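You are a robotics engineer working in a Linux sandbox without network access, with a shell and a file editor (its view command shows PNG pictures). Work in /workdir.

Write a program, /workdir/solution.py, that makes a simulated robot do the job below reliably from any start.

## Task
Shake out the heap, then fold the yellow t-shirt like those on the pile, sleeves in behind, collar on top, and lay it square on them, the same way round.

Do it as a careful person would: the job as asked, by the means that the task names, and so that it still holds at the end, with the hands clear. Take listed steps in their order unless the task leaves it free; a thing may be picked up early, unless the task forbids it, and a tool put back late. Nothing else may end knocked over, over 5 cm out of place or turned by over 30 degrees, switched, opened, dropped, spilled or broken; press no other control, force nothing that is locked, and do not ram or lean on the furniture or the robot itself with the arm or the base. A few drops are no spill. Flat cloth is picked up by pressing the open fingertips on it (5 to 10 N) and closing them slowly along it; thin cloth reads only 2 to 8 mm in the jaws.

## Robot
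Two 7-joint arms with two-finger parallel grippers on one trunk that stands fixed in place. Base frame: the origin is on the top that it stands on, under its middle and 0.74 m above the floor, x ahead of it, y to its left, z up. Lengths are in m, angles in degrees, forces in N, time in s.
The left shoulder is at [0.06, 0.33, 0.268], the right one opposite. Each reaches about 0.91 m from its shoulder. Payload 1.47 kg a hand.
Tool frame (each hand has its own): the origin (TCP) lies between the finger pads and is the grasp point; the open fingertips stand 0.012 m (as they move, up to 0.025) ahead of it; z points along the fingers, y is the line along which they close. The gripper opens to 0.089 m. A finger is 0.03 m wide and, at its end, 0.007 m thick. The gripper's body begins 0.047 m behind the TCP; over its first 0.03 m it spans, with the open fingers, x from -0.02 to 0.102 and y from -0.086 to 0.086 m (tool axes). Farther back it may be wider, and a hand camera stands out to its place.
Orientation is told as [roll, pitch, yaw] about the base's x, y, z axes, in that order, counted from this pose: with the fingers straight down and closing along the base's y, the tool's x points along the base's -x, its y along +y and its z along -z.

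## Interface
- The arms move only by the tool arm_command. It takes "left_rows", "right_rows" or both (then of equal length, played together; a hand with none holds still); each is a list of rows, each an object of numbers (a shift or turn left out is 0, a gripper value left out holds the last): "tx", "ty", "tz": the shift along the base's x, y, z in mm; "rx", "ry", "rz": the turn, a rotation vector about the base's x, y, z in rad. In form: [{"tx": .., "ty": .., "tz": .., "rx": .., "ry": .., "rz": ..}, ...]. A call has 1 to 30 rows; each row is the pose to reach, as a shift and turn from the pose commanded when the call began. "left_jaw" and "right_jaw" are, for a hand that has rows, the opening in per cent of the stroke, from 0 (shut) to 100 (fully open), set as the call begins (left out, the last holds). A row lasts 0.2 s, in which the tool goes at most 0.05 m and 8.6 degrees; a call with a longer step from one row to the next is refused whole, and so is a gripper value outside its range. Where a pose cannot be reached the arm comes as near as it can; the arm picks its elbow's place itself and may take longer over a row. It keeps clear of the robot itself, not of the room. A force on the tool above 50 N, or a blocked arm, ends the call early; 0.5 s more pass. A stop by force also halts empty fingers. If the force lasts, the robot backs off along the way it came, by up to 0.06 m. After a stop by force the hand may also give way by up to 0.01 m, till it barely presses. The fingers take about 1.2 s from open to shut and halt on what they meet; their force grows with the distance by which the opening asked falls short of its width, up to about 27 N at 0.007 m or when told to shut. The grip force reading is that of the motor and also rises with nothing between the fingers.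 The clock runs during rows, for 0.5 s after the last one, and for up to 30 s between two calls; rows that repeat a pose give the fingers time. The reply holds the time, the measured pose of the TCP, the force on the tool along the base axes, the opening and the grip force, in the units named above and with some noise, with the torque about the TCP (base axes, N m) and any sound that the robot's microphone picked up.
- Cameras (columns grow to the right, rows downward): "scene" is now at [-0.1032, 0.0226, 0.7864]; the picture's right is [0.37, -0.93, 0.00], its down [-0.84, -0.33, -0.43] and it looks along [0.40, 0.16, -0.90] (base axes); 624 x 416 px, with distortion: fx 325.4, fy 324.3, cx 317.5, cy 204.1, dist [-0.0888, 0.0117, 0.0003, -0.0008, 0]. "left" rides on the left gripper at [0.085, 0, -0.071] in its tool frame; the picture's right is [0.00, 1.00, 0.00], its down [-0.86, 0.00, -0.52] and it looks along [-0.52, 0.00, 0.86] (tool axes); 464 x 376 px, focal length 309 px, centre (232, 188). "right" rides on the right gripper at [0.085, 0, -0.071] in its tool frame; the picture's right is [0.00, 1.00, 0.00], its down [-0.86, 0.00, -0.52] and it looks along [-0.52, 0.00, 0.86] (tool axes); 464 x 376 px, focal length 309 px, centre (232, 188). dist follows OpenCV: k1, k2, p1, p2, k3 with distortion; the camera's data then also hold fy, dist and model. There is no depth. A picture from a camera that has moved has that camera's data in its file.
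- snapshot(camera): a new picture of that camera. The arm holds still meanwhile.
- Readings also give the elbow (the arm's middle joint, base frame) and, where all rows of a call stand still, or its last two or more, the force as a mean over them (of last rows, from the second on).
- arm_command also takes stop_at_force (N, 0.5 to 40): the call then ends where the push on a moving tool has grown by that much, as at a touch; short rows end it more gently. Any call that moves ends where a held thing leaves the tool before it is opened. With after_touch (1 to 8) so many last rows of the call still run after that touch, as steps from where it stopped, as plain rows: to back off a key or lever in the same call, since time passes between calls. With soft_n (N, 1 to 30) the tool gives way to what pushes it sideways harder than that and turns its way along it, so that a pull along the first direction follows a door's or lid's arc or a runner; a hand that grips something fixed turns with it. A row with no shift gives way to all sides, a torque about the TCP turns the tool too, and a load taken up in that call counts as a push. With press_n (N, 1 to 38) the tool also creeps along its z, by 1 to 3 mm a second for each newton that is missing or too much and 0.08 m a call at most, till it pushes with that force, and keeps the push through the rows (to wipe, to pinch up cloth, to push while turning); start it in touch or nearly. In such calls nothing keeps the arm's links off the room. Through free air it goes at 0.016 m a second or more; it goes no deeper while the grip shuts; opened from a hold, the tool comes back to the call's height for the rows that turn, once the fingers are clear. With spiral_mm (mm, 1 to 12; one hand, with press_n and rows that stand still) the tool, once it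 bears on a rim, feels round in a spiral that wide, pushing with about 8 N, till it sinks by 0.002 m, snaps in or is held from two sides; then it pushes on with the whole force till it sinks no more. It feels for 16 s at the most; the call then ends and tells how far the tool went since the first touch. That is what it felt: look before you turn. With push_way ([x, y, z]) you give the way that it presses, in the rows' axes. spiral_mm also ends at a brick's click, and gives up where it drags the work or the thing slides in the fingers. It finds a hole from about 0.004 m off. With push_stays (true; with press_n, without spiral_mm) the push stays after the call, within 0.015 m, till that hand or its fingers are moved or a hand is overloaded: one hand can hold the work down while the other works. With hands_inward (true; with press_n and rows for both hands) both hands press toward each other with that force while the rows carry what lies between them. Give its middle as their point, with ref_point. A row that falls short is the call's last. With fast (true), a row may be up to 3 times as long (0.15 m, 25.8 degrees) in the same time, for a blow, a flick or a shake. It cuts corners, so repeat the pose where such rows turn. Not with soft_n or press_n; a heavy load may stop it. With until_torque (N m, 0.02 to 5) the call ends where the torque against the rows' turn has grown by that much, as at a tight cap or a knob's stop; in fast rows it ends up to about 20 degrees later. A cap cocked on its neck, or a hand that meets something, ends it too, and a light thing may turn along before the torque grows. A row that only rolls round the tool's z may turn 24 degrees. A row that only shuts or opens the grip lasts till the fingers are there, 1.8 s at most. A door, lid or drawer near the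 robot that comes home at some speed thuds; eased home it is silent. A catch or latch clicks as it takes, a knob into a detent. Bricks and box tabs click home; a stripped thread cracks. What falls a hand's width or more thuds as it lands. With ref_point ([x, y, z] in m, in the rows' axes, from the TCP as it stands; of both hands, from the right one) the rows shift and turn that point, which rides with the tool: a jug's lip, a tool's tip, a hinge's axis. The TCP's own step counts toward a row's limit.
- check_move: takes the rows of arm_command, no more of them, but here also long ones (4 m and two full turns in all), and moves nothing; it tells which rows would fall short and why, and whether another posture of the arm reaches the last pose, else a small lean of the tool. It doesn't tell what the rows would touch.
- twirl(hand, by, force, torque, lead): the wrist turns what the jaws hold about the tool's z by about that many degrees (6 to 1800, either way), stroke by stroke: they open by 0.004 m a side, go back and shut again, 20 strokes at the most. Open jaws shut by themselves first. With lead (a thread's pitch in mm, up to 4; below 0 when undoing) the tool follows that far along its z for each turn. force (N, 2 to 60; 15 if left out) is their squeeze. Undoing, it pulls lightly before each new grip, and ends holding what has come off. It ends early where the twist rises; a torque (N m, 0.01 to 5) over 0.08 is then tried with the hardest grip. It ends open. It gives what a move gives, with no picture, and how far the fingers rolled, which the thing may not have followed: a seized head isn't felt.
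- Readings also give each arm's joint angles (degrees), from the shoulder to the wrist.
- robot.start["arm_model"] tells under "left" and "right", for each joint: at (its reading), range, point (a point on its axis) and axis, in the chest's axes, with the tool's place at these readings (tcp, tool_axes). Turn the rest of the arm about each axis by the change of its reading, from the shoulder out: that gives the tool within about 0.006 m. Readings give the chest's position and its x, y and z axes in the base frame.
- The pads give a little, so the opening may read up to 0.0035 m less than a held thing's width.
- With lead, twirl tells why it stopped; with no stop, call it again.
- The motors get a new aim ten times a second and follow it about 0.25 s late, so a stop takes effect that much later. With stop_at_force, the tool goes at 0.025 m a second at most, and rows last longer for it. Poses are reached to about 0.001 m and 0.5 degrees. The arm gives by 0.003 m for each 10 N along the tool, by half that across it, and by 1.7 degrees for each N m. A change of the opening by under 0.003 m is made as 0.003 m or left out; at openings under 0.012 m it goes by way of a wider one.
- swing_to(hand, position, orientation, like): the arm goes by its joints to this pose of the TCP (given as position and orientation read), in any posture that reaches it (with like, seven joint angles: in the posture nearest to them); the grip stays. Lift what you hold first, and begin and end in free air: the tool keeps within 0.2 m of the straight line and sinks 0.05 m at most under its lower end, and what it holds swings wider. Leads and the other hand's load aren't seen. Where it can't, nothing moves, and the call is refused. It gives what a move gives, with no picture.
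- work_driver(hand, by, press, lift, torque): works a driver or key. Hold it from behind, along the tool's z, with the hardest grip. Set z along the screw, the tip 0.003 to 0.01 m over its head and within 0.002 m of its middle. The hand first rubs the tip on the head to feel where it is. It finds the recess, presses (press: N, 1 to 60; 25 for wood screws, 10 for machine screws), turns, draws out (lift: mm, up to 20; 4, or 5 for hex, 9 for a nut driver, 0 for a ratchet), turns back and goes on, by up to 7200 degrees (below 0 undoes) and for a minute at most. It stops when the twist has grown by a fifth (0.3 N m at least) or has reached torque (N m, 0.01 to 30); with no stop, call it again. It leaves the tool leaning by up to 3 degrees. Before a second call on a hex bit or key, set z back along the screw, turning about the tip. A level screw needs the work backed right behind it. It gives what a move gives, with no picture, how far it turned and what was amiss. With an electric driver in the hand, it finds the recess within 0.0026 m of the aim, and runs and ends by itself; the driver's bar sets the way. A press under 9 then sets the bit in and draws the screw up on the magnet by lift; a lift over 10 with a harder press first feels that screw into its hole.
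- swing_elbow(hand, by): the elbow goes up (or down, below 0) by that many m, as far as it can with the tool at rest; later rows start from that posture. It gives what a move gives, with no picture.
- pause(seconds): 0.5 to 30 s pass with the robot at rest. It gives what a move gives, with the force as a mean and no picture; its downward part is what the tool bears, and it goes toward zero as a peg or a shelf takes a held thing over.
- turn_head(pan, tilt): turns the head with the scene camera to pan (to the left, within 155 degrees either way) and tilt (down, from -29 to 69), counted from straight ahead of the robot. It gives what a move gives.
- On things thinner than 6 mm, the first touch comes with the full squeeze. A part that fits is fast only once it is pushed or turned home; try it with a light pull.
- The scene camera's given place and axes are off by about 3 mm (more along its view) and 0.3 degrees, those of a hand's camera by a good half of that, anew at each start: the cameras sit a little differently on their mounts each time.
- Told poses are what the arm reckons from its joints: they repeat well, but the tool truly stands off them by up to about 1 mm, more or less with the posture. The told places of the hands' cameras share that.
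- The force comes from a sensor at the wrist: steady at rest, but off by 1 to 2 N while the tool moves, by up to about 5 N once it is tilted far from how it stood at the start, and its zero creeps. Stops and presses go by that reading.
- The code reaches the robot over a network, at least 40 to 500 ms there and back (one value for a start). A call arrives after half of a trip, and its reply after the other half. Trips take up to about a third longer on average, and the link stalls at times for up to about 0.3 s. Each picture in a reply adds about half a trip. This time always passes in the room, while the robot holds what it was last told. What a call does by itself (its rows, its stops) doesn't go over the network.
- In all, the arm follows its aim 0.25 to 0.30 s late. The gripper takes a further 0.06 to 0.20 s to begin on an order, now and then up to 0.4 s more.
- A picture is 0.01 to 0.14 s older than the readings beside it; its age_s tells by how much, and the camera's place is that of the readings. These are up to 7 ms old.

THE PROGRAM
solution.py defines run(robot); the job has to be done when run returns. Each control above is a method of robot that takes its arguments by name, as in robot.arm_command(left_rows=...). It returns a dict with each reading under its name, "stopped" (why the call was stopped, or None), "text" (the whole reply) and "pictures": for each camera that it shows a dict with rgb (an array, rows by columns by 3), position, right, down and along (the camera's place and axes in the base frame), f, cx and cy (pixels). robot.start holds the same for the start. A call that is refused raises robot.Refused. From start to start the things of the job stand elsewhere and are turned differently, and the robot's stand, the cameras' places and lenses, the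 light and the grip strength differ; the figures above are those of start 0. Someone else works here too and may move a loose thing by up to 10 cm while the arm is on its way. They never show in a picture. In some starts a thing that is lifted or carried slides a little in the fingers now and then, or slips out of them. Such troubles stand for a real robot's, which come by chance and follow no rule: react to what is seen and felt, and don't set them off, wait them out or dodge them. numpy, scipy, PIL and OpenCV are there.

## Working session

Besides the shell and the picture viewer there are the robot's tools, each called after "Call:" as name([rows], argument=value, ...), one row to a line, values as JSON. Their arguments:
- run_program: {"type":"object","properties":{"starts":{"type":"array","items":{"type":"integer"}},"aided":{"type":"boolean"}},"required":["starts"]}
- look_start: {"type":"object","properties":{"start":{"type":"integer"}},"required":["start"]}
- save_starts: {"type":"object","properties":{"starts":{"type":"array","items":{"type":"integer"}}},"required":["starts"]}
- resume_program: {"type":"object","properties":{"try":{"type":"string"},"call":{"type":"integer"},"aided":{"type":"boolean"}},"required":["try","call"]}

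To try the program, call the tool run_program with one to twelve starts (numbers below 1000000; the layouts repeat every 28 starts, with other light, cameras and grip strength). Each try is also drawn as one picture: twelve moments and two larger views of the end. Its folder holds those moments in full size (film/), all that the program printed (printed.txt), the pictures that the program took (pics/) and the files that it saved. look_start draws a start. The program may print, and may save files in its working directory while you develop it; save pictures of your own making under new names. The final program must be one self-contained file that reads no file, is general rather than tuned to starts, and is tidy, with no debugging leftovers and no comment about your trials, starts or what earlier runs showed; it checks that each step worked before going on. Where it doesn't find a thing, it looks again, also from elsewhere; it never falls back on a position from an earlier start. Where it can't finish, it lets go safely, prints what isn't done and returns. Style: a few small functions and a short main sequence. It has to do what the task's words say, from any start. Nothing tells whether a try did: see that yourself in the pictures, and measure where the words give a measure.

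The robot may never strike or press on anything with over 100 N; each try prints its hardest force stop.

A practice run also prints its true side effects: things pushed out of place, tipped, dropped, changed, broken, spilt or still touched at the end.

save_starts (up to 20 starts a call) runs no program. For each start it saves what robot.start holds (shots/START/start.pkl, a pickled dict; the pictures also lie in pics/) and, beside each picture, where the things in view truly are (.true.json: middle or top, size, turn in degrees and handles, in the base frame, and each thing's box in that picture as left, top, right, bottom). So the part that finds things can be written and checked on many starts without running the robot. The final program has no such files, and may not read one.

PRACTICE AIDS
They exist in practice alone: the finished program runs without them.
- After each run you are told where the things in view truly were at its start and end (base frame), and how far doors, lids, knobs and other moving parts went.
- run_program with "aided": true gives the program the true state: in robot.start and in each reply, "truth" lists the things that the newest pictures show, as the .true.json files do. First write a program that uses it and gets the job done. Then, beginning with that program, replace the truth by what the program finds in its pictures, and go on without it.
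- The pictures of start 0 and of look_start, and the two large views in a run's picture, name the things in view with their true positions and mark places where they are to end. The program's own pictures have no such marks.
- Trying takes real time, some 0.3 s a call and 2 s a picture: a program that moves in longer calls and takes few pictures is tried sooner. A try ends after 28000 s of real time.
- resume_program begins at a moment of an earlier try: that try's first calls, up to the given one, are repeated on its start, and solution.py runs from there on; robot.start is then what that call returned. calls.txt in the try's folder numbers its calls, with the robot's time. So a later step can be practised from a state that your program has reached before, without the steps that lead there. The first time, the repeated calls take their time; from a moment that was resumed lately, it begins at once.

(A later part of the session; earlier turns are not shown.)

View /workdir/tmp/o0.png

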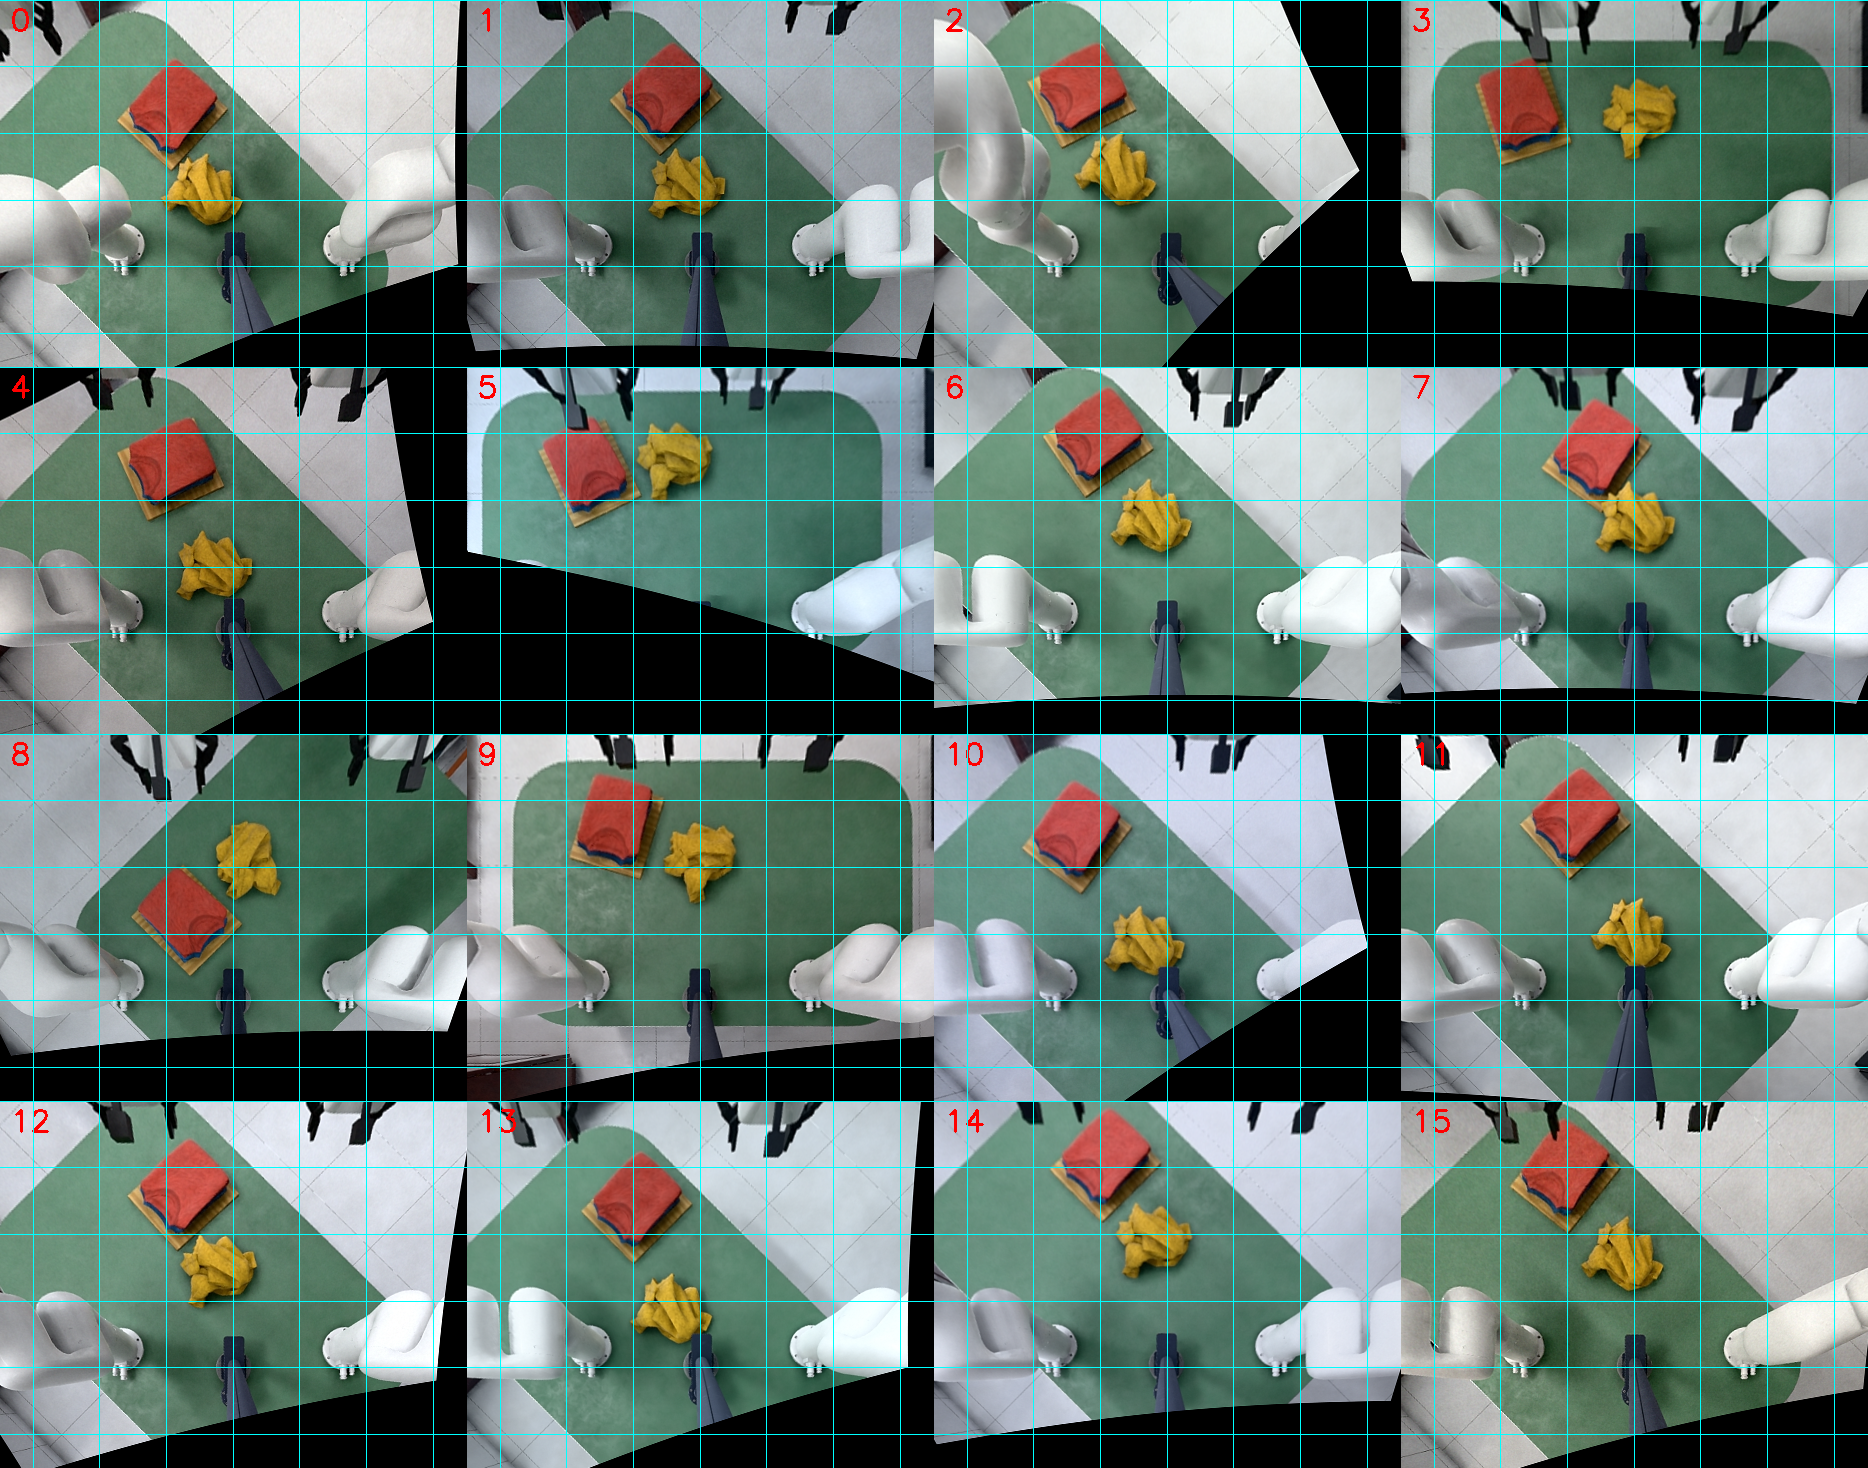

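View /workdir/tmp/o16.png

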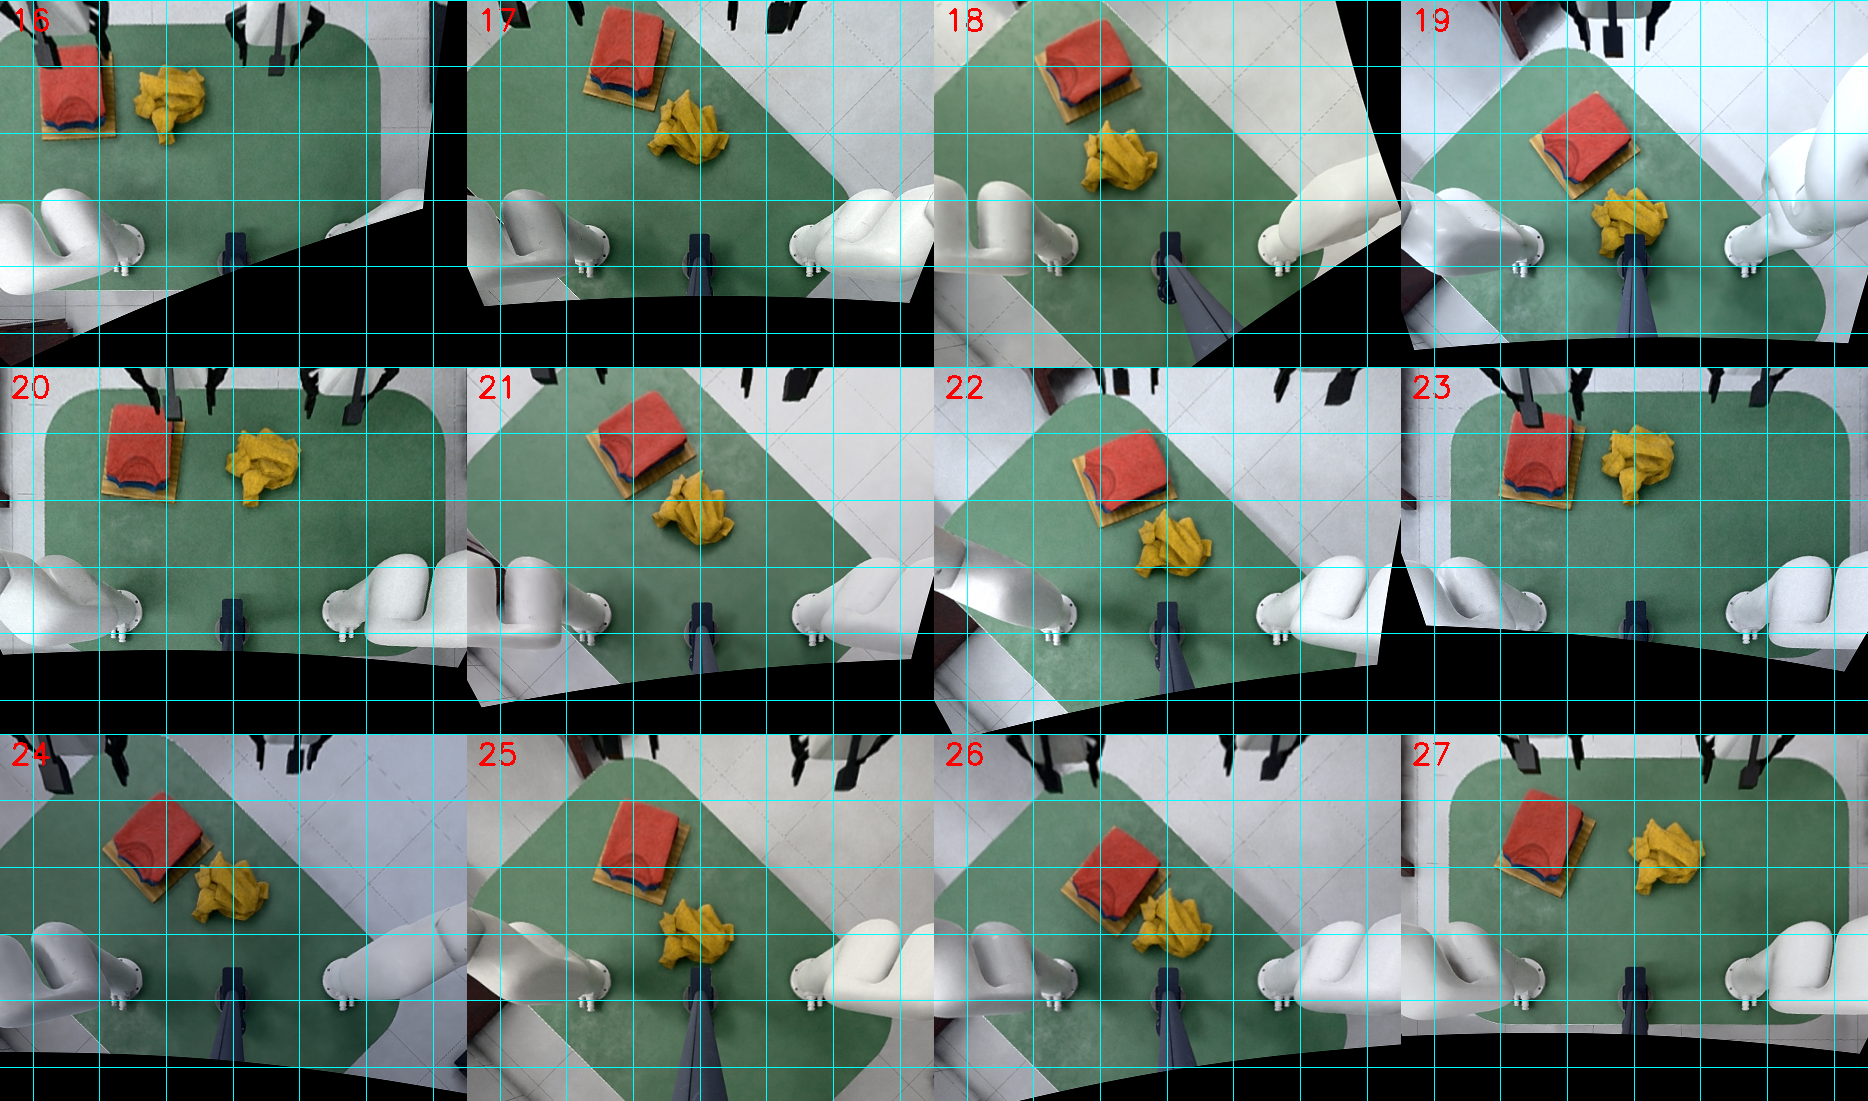

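```bash
cd /workdir; cat > tmp/lib0.py <<'EOF'
import time, pickle
import cv2
import numpy as np
from scipy.spatial.transform import Rotation as Rot, Slerp

DOWN = Rot.from_matrix(np.diag([-1.0, 1.0, -1.0]))
HANDS = ("left", "right")

def ori(yaw=0.0, pitch=0.0, roll=0.0):
    return Rot.from_euler("xyz", [roll, pitch, yaw], degrees=True) * DOWN

class Bot:
    def __init__(s, robot):
        s.r = robot; s.last = robot.start; s.pose = {}; s.t0 = time.time(); s.sync()
    def sync(s, hands=HANDS):
        for h in hands:
            r, p, y = s.last[h + "_orientation"]
            s.pose[h] = (np.array(s.last[h + "_position"], float), ori(y, p, r))
    def log(s, *a):
        L = s.last
        print("[%.1f real %.0f]" % (L["time_s"], time.time() - s.t0), *a, flush=True)
    def state(s, tag=""):
        L = s.last
        s.log(tag, *["%s p=%s o=%s F=%s gap=%.4f gf=%.1f |" % (h[0], L[h+"_position"], L[h+"_orientation"], L[h+"_wrist_force"], L[h+"_finger_gap"], L[h+"_grip_force"]) for h in HANDS], L.get("stopped"), list(L.get("pictures") or {}))
    def rows(s, h, poses):
        p0, R0 = s.pose[h]
        out = []
        for p, R in poses:
            t = (np.asarray(p) - p0) * 1000; v = (R * R0.inv()).as_rotvec()
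            out.append(dict(zip(("tx", "ty", "tz", "rx", "ry", "rz"), map(float, [*t, *v]))))
        return out
    def play(s, paths, jaw=None, **kw):
        n = len(next(iter(paths.values())))
        for i in range(0, n, 30):
            a = {h + "_rows": s.rows(h, P[i:i+30]) for h, P in paths.items()}
            if jaw is not None:
                for h in paths:
                    j = jaw.get(h) if isinstance(jaw, dict) else jaw
                    if j is not None: a[h + "_jaw"] = j
            s.last = s.r.arm_command(**a, **kw)
            for h, P in paths.items():
                p, R = P[i:i+30][-1]; s.pose[h] = (np.array(p, float), R)
            if s.last["stopped"] or "press_n" in kw:
                s.sync(paths)
                if s.last["stopped"]: break
        return s.last
    def line(s, goals, step=0.045, turn=8.0):
        """goals: hand -> list of (p, R or None)"""
        cur = {h: s.pose[h] for h in goals}; out = {h: [] for h in goals}
        for k in range(len(next(iter(goals.values())))):
            nx = {h: (np.array(g[k][0], float), cur[h][1] if g[k][1] is None else g[k][1]) for h, g in goals.items()}
            n = 1
            for h in goals:
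                n = max(n, int(np.ceil(np.linalg.norm(nx[h][0] - cur[h][0]) / step)), int(np.ceil(np.degrees((nx[h][1] * cur[h][1].inv()).magnitude()) / turn)))
            for h in goals:
                v = (nx[h][1] * cur[h][1].inv()).as_rotvec()
                out[h] += [(cur[h][0] + (nx[h][0] - cur[h][0]) * t, Rot.from_rotvec(v * t) * cur[h][1]) for t in np.arange(1, n + 1) / n]
            cur = nx
        return out
    def go(s, goals, step=0.045, turn=8.0, jaw=None, hold=0, **kw):
        goals = {h: (g if isinstance(g, list) else [g]) for h, g in goals.items()}
        P = s.line(goals, step, turn)
        for h in P: P[h] += [P[h][-1]] * hold
        return s.play(P, jaw, **kw)
    def snap(s, cam):
        s.last = s.r.snapshot(camera=cam)
        return s.last["pictures"][cam]
EOF
cat tmp/lib0.py > solution.py; cat >> solution.py <<'EOF'

def run(robot):
    b = Bot(robot)
    T = {t["name"]: t for t in robot.start["truth"]} if isinstance(robot.start["truth"], list) else robot.start["truth"]
    print(robot.start["truth"])
    heap = np.array(T["yellow t-shirt"]["centre"]); pile = np.array(T["folded red t-shirt"]["centre"])
    R = ori(0, 31)
    off = R.apply([0.085, 0, -0.071])
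    print(off, R.apply([-0.52, 0, 0.86]))
    b.go({"left": (pile + [0, 0, 0.33] - off, R), "right": (heap + [0, -0.0, 0.30] - off, R)})
    b.state("look"); print(b.last["text"])
    b.snap("left"); b.state(); b.snap("right"); b.state()
    print(b.last["text"])
    R = ori(0, -20)
    b.go({"left": (pile + [-0.16, 0, 0.06], R), "right": (heap + [0, 0, 0.12], ori())})
    b.state(); b.snap("left"); b.snap("right")
    b.go({"left": ([0.3, 0.45, 0.3], ori()), "right": (heap + [0, 0, 0.0], ori())})
    b.state()
    b.go({"right": (heap + [0, 0, 0.0], ori())}, jaw=0)
    b.state()
    b.go({"right": (heap + [0, 0, 0.5], ori())})
    b.state()
    b.last = robot.turn_head(pan=0, tilt=45); b.state()
    b.snap("scene"); b.state()
    print(b.last.get("truth"))
EOF
```

```text
(no output)
```

Call:
run_program(starts=[20], aided=true)

```text
start 20: the program crashed; ended at 4 s after 2 calls; force stops 0; side effects: none; picture: runs/004_start20/film.png
truly, at the start (base frame, m): yellow t-shirt middle [0.484, -0.093, 0.028], its own corners (two of the hem, then the upper outer ends) [[0.545, -0.119, 0.002], [0.527, -0.029, 0.002], [0.5, 0.002, 0.001], [0.518, -0.18, 0.001]], the middle of its top edge [0.388, -0.061, 0.002], 20% lying open; folded red t-shirt middle [0.524, 0.258, 0.039], turned 84.0 degrees; folded blue t-shirt middle [0.515, 0.272, 0.018], turned 81.0 degrees; bamboo board middle [0.518, 0.262, 0.004], turned 82.0 degrees
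truly, at the end (base frame, m): yellow t-shirt middle [0.484, -0.093, 0.028], its own corners (two of the hem, then the upper outer ends) [[0.545, -0.119, 0.002], [0.527, -0.029, 0.002], [0.5, 0.002, 0.001], [0.518, -0.18, 0.001]], the middle of its top edge [0.388, -0.061, 0.002], 20% lying open; folded red t-shirt middle [0.524, 0.258, 0.039], turned 84.0 degrees; folded blue t-shirt middle [0.515, 0.272, 0.018], turned 81.0 degrees; bamboo board middle [0.518, 0.262, 0.004], turned 82.0 degrees
 0.073, 'own_corners': [[0.545, -0.119, 0.002], [0.527, -0.029, 0.002], [0.5, 0.002, 0.001], [0.518, -0.18, 0.001]], 'lies_open': 0.2, 'neck': [0.388, -0.061, 0.002]}, {'name': 'folded red t-shirt', 'centre': [0.524, 0.258, 0.039], 'size': [0.189, 0.229, 0.021], 'yaw': 84.0, 'tilt': 0, 'foot_top_z': [0.029, 0.05]}, {'name': 'folded blue t-shirt', 'centre': [0.515, 0.272, 0.018], 'size': [0.189, 0.229, 0.021], 'yaw': 81.0, 'tilt': 0, 'foot_top_z': [0.006, 0.03]}, {'name': 'bamboo board', 'centre': [0.518, 0.262, 0.004], 'size': [0.22, 0.25, 0.008], 'yaw': 82.0, 'tilt': 0, 'foot_top_z': [0.0, 0.008]}]
[-0.03629152  0.          0.10463711] [ 0.00279425  0.         -1.00498368]
[2.8 real 2] look l p=[0.5603, 0.257, 0.2654] o=[0.2, 30.7, -0.1] F=[0.8, 0.0, 0.5] gap=0.0888 gf=0.1 | r p=[0.5196, -0.0946, 0.2236] o=[0.3, 30.9, 0.2] F=[0.0, 0.2, 0.7] gap=0.0888 gf=0.0 | None []
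time_s: 2.8
left_position: [0.5603, 0.257, 0.2654]
left_orientation: [0.2, 30.7, -0.1]
left_wrist_force: [0.8, 0.0, 0.5]
left_ft_torque: [0.0, 0.07, 0.0]
left_finger_gap: 0.0888
left_grip_force: 0.1
left_joint angles: [10.6, 36.8, -7.0, 58.8, 6.5, 115.3, -175.2]
left_elbow: [0.275, 0.2959, 0.471]
right_position: [0.5196, -0.0946, 0.2236]
right_orientation: [0.3, 30.9, 0.2]
right_wrist_force: [0.0, 0.2, 0.7]
right_ft_torque: [-0.03, -0.05, 0.03]
right_finger_gap: 0.0888
right_grip_force: 0.0
right_joint angles: [49.5, 44.7, -48.9, 65.5, 35.7, 113.5, -173.8]
right_elbow: [0.2401, -0.1799, 0.4519]
left joints allow a turn about the tool's z of: [0.0, -360.0]
right joints allow a turn about the tool's z of: [360.0, 0.0]
chest position: [0.0001, -0.0001, 0.2678]
chest axes: [[1.0, 0.0, 0.0], [0.0, 1.0, 0.0], [0.0, 0.0, 1.0]]
head pan, tilt: [-1.6, 54.1]
Traceback (most recent call last):
  File "solution.py", line 79, in run
    b.snap("left"); b.state(); b.snap("right"); b.state()
                    ~~~~~~~^^
  File "solution.py", line 24, in state
    s.log(tag, *["%s p=%s o=%s F=%s gap=%.4f gf=%.1f |" % (h[0], L[h+"_position"], L[h+"_orientation"], L[h+"_wrist_force"], L[h+"_finger_gap"], L[h+"_grip_force"]) for h in HANDS], L.get("stopped"), list(L.get("pictures") or {}))
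                                                                 ~^^^^^^^^^^^^^^^
KeyError: 'left_position'
```

Call:
run_program(starts=[20], aided=true)

```text
start 20: the program ran to its end; ended at 18 s after 11 calls; force stops 0; side effects: child tee is still touched; picture: runs/005_start20/film.png
truly, at the start (base frame, m): yellow t-shirt middle [0.484, -0.093, 0.028], its own corners (two of the hem, then the upper outer ends) [[0.545, -0.119, 0.002], [0.527, -0.029, 0.002], [0.5, 0.002, 0.001], [0.518, -0.18, 0.001]], the middle of its top edge [0.388, -0.061, 0.002], 20% lying open; folded red t-shirt middle [0.524, 0.258, 0.039], turned 84.0 degrees; folded blue t-shirt middle [0.515, 0.272, 0.018], turned 81.0 degrees; bamboo board middle [0.518, 0.262, 0.004], turned 82.0 degrees
truly, at the end (base frame, m): yellow t-shirt middle [0.483, -0.09, 0.489], its own corners (two of the hem, then the upper outer ends) [[0.526, -0.113, 0.46], [0.521, -0.058, 0.463], [0.497, -0.046, 0.442], [0.504, -0.117, 0.369]], the middle of its top edge [0.398, -0.05, 0.445], 13% lying open; folded red t-shirt middle [0.524, 0.258, 0.039], turned 84.0 degrees; folded blue t-shirt middle [0.515, 0.272, 0.018], turned 81.0 degrees; bamboo board middle [0.518, 0.262, 0.004], turned 82.0 degrees
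0.2411, -0.1789, 0.4499]
left joints allow a turn about the tool's z of: [0.0, -360.0]
right joints allow a turn about the tool's z of: [360.0, 0.0]
chest position: [0.0002, 0.0, 0.2678]
chest axes: [[1.0, 0.0002, 0.0], [-0.0002, 1.0, 0.0], [0.0, 0.0, 1.0]]
head pan, tilt: [-1.6, 54.1]
[5.7 real 5]  l p=[0.3636, 0.2581, 0.0994] o=[-0.1, -19.7, 0.2] F=[-0.4, 0.0, -0.2] gap=0.0888 gf=0.1 | r p=[0.4837, -0.0927, 0.1478] o=[-0.1, 0.1, 0.0] F=[0.0, -0.2, 0.3] gap=0.0888 gf=0.0 | None []
[5.7 real 7] snap left ['stopped', 'text', 'taken', 'truth', 'pictures']
[5.7 real 8] snap right ['stopped', 'text', 'taken', 'truth', 'pictures']
[9.0 real 17]  l p=[0.2995, 0.45, 0.2998] o=[-0.2, -0.5, -0.3] F=[0.2, 0.0, 0.1] gap=0.0888 gf=0.1 | r p=[0.4841, -0.0928, 0.0288] o=[-0.2, 0.1, 0.0] F=[0.2, -0.3, 3.4] gap=0.0888 gf=0.1 | None []
[12.4 real 56]  l p=[0.2994, 0.45, 0.2999] o=[0.0, -0.3, -0.2] F=[0.2, -0.1, 0.0] gap=0.0888 gf=0.1 | r p=[0.4879, -0.0914, 0.0365] o=[0.2, -0.3, 0.0] F=[-0.3, -1.5, 17.2] gap=0.0224 gf=21.7 | None []
[16.4 real 96]  l p=[0.2995, 0.45, 0.2998] o=[0.0, -0.3, -0.2] F=[0.2, -0.1, -0.1] gap=0.0888 gf=0.1 | r p=[0.4824, -0.093, 0.5272] o=[0.1, -0.4, 0.3] F=[0.1, -0.1, -0.7] gap=0.0201 gf=21.3 | None []
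[17.8 real 107]  l p=[0.2995, 0.4499, 0.2998] o=[0.0, -0.3, -0.2] F=[0.1, -0.1, -0.1] gap=0.0888 gf=0.1 | r p=[0.4825, -0.093, 0.5268] o=[0.1, -0.4, 0.3] F=[0.1, -0.5, -0.5] gap=0.0201 gf=21.3 | None []
[17.8 real 112] snap scene ['stopped', 'text', 'taken', 'truth', 'pictures']
[17.8 real 112]  l p=[0.2995, 0.4499, 0.2998] o=[0.0, -0.3, -0.2] F=[0.1, -0.1, -0.1] gap=0.0888 gf=0.1 | r p=[0.4825, -0.093, 0.5268] o=[0.1, -0.4, 0.3] F=[0.1, -0.5, -0.5] gap=0.0201 gf=21.3 | None []
[{'name': 'yellow t-shirt', 'centre': [0.483, -0.09, 0.489], 'corners': [[0.556, -0.157, 0.432], [0.581, -0.092, 0.492], [0.4, -0.019, 0.457], [0.385, -0.055, 0.442]], 'top_z': 0.55, 'own_corners': [[0.526, -0.113, 0.46], [0.521, -0.058, 0.463], [0.497, -0.046, 0.442], [0.504, -0.117, 0.369]], 'lies_open': 0.13, 'neck': [0.398, -0.05, 0.445]}, {'name': 'folded red t-shirt', 'centre': [0.524, 0.258, 0.039], 'size': [0.189, 0.229, 0.021], 'yaw': 84.0, 'tilt': 0, 'foot_top_z': [0.029, 0.05]}, {'name': 'folded blue t-shirt', 'centre': [0.515, 0.272, 0.018], 'size': [0.189, 0.229, 0.021], 'yaw': 81.0, 'tilt': 0, 'foot_top_z': [0.006, 0.03]}, {'name': 'bamboo board', 'centre': [0.518, 0.262, 0.004], 'size': [0.22, 0.25, 0.008], 'yaw': 82.0, 'tilt': 0, 'foot_top_z': [0.0, 0.008]}]
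```

```bash
cd /workdir; ls -R runs/005_start20; cat runs/005_start20/calls.txt
```

```text
runs/005_start20:
calls.txt
film
film.png
pics
printed.txt
solution.py

runs/005_start20/film:
00_0s.png
01_0s.png
02_6s.png
03_6s.png
04_12s.png
05_12s.png
06_18s.png
07_18s.png
08_18s.png
09_18s.png
10_18s.png
11_18s.png

runs/005_start20/pics:
000_left.json
000_left.png
000_right.json
000_right.png
000_scene.json
000_scene.png
002_left.json
002_left.png
003_right.json
003_right.png
006_left.json
006_left.png
007_right.json
007_right.png
014_scene.json
014_scene.png
1 2.1 s arm_command
2 2.5 s snapshot
3 3.1 s snapshot
4 5.7 s arm_command
5 6.1 s snapshot
6 6.6 s snapshot
7 9.0 s arm_command
8 12.4 s arm_command
9 16.4 s arm_command
10 17.8 s turn_head
11 18.2 s snapshot
```

View /workdir/runs/005_start20/film.png

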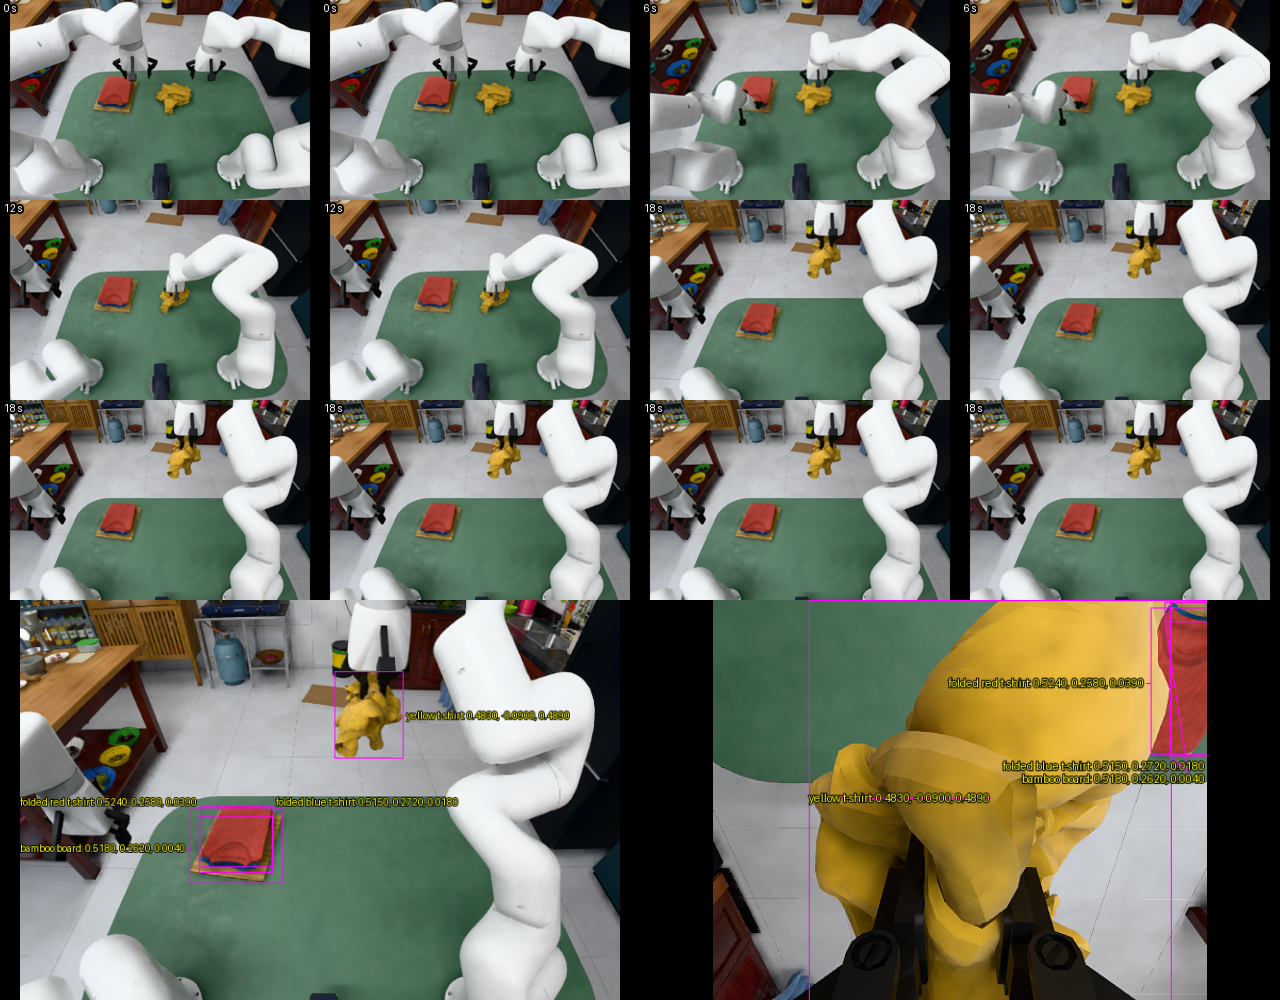

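```bash
cd /workdir; python3 -c "
import cv2,numpy as np
d='runs/005_start20/pics/'
a=[cv2.resize(cv2.imread(d+f),None,fx=2,fy=2,interpolation=cv2.INTER_CUBIC) for f in ['002_left.png','003_right.png','006_left.png','007_right.png']]
cv2.imwrite('tmp/a.png',np.vstack([np.hstack(a[:2]),np.hstack(a[2:])]))"
```

```text
(no output)
```

View /workdir/tmp/a.png

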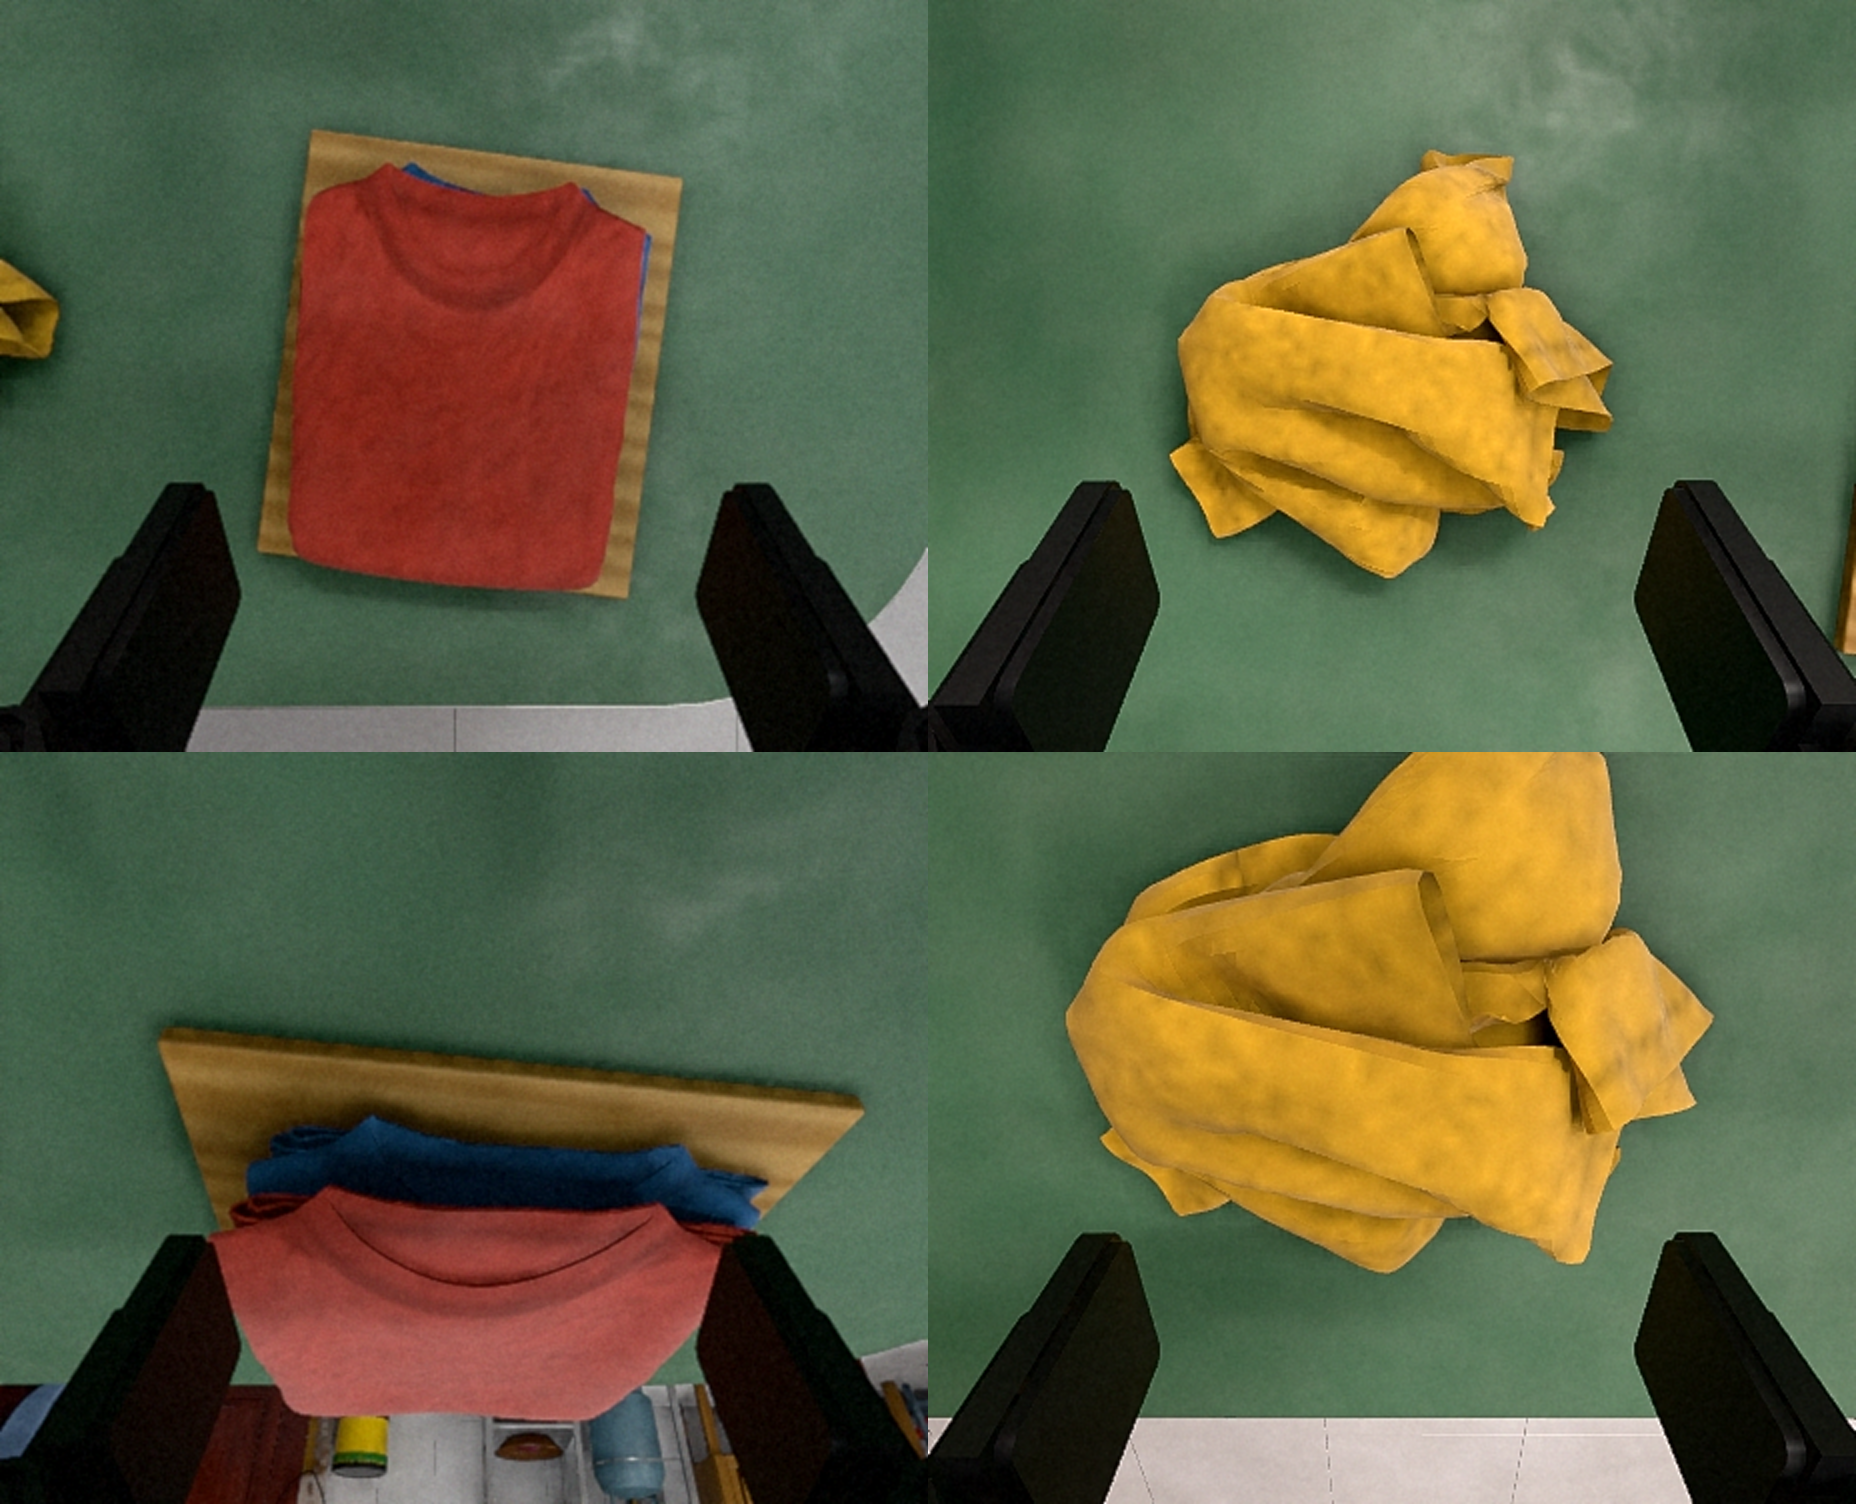

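```bash
cd /workdir; which gcc g++ cc clang tcc rustc go; python3 -c "import numba" ; python3 -c "import mujoco"; python3 -c "import matplotlib"; python3 -c "import torch"; python3 -c "import skimage"; cat >> tmp/lib0.py <<'EOF'

def truth(rep, name="yellow t-shirt"):
    for t in rep.get("truth") or []:
        if t["name"] == name: return t

def show(b, tag=""):
    t = truth(b.shot)
    if t: b.log(tag, {k: t[k] for k in ("centre", "top_z", "own_corners", "neck", "lies_open")})

def pinch(b, spots, opening=45, force=6, z0=0.0):
    """spots: hand -> (xy, R)"""
    b.go({h: [([*p[:2], 0.12 + z0], R), ([*p[:2], 0.036 + z0], R)] for h, (p, R) in spots.items()}, jaw=opening)
    b.state("above")
    b.play({h: [b.pose[h]] * 6 for h in spots}, press_n=force)
    b.state("pressed")
    b.play({h: [b.pose[h]] * 4 for h in spots}, jaw=0, press_n=force)
    b.state("shut")
EOF
cat tmp/lib0.py > solution.py; cat >> solution.py <<'EOF'

def run(robot):
    b = Bot(robot)
    y = truth(robot.start)
    oc = np.array(y["own_corners"]); c = np.array(y["centre"])
    sl, sr = oc[2], oc[3]
    u = (sl - sr); u[2] = 0; u /= np.linalg.norm(u)
    n = np.array([u[1], -u[0], 0])
    yaw = np.degrees(np.arctan2(u[1], u[0])) - 90
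    print(yaw)
    pr = sr + 0.03 * n + 0.002 * u
    pl = sl + 0.005 * u - 0.01 * n
    pinch(b, {"right": (pr, ori(yaw + 0))})
    b.go({"right": ([*(pr - 0.08 * u)[:2], 0.06], None)})
    pinch(b, {"left": (pl, ori(yaw))})
    b.go({"left": [([0.45, 0.10, 0.3], ori()), ([0.45, 0.2, 0.55], ori())], "right": [([0.45, -0.2, 0.3], ori()), ([0.45, -0.2, 0.55], ori())]})
    b.state("up")
    b.last = robot.turn_head(pan=0, tilt=45)
    b.snap("scene"); show(b)
EOF
```

```text
which: no gcc in (/usr/local/sbin:/usr/local/bin:/usr/sbin:/usr/bin:/sbin:/bin)
which: no g++ in (/usr/local/sbin:/usr/local/bin:/usr/sbin:/usr/bin:/sbin:/bin)
which: no cc in (/usr/local/sbin:/usr/local/bin:/usr/sbin:/usr/bin:/sbin:/bin)
which: no clang in (/usr/local/sbin:/usr/local/bin:/usr/sbin:/usr/bin:/sbin:/bin)
which: no tcc in (/usr/local/sbin:/usr/local/bin:/usr/sbin:/usr/bin:/sbin:/bin)
which: no rustc in (/usr/local/sbin:/usr/local/bin:/usr/sbin:/usr/bin:/sbin:/bin)
which: no go in (/usr/local/sbin:/usr/local/bin:/usr/sbin:/usr/bin:/sbin:/bin)
Traceback (most recent call last):
  File "<string>", line 1, in <module>
    import numba
ModuleNotFoundError: No module named 'numba'
Traceback (most recent call last):
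  File "<string>", line 1, in <module>
    import matplotlib
ModuleNotFoundError: No module named 'matplotlib'
Traceback (most recent call last):
  File "<string>", line 1, in <module>
    import torch
ModuleNotFoundError: No module named 'torch'
Traceback (most recent call last):
  File "<string>", line 1, in <module>
    import skimage
ModuleNotFoundError: No module named 'skimage'
```

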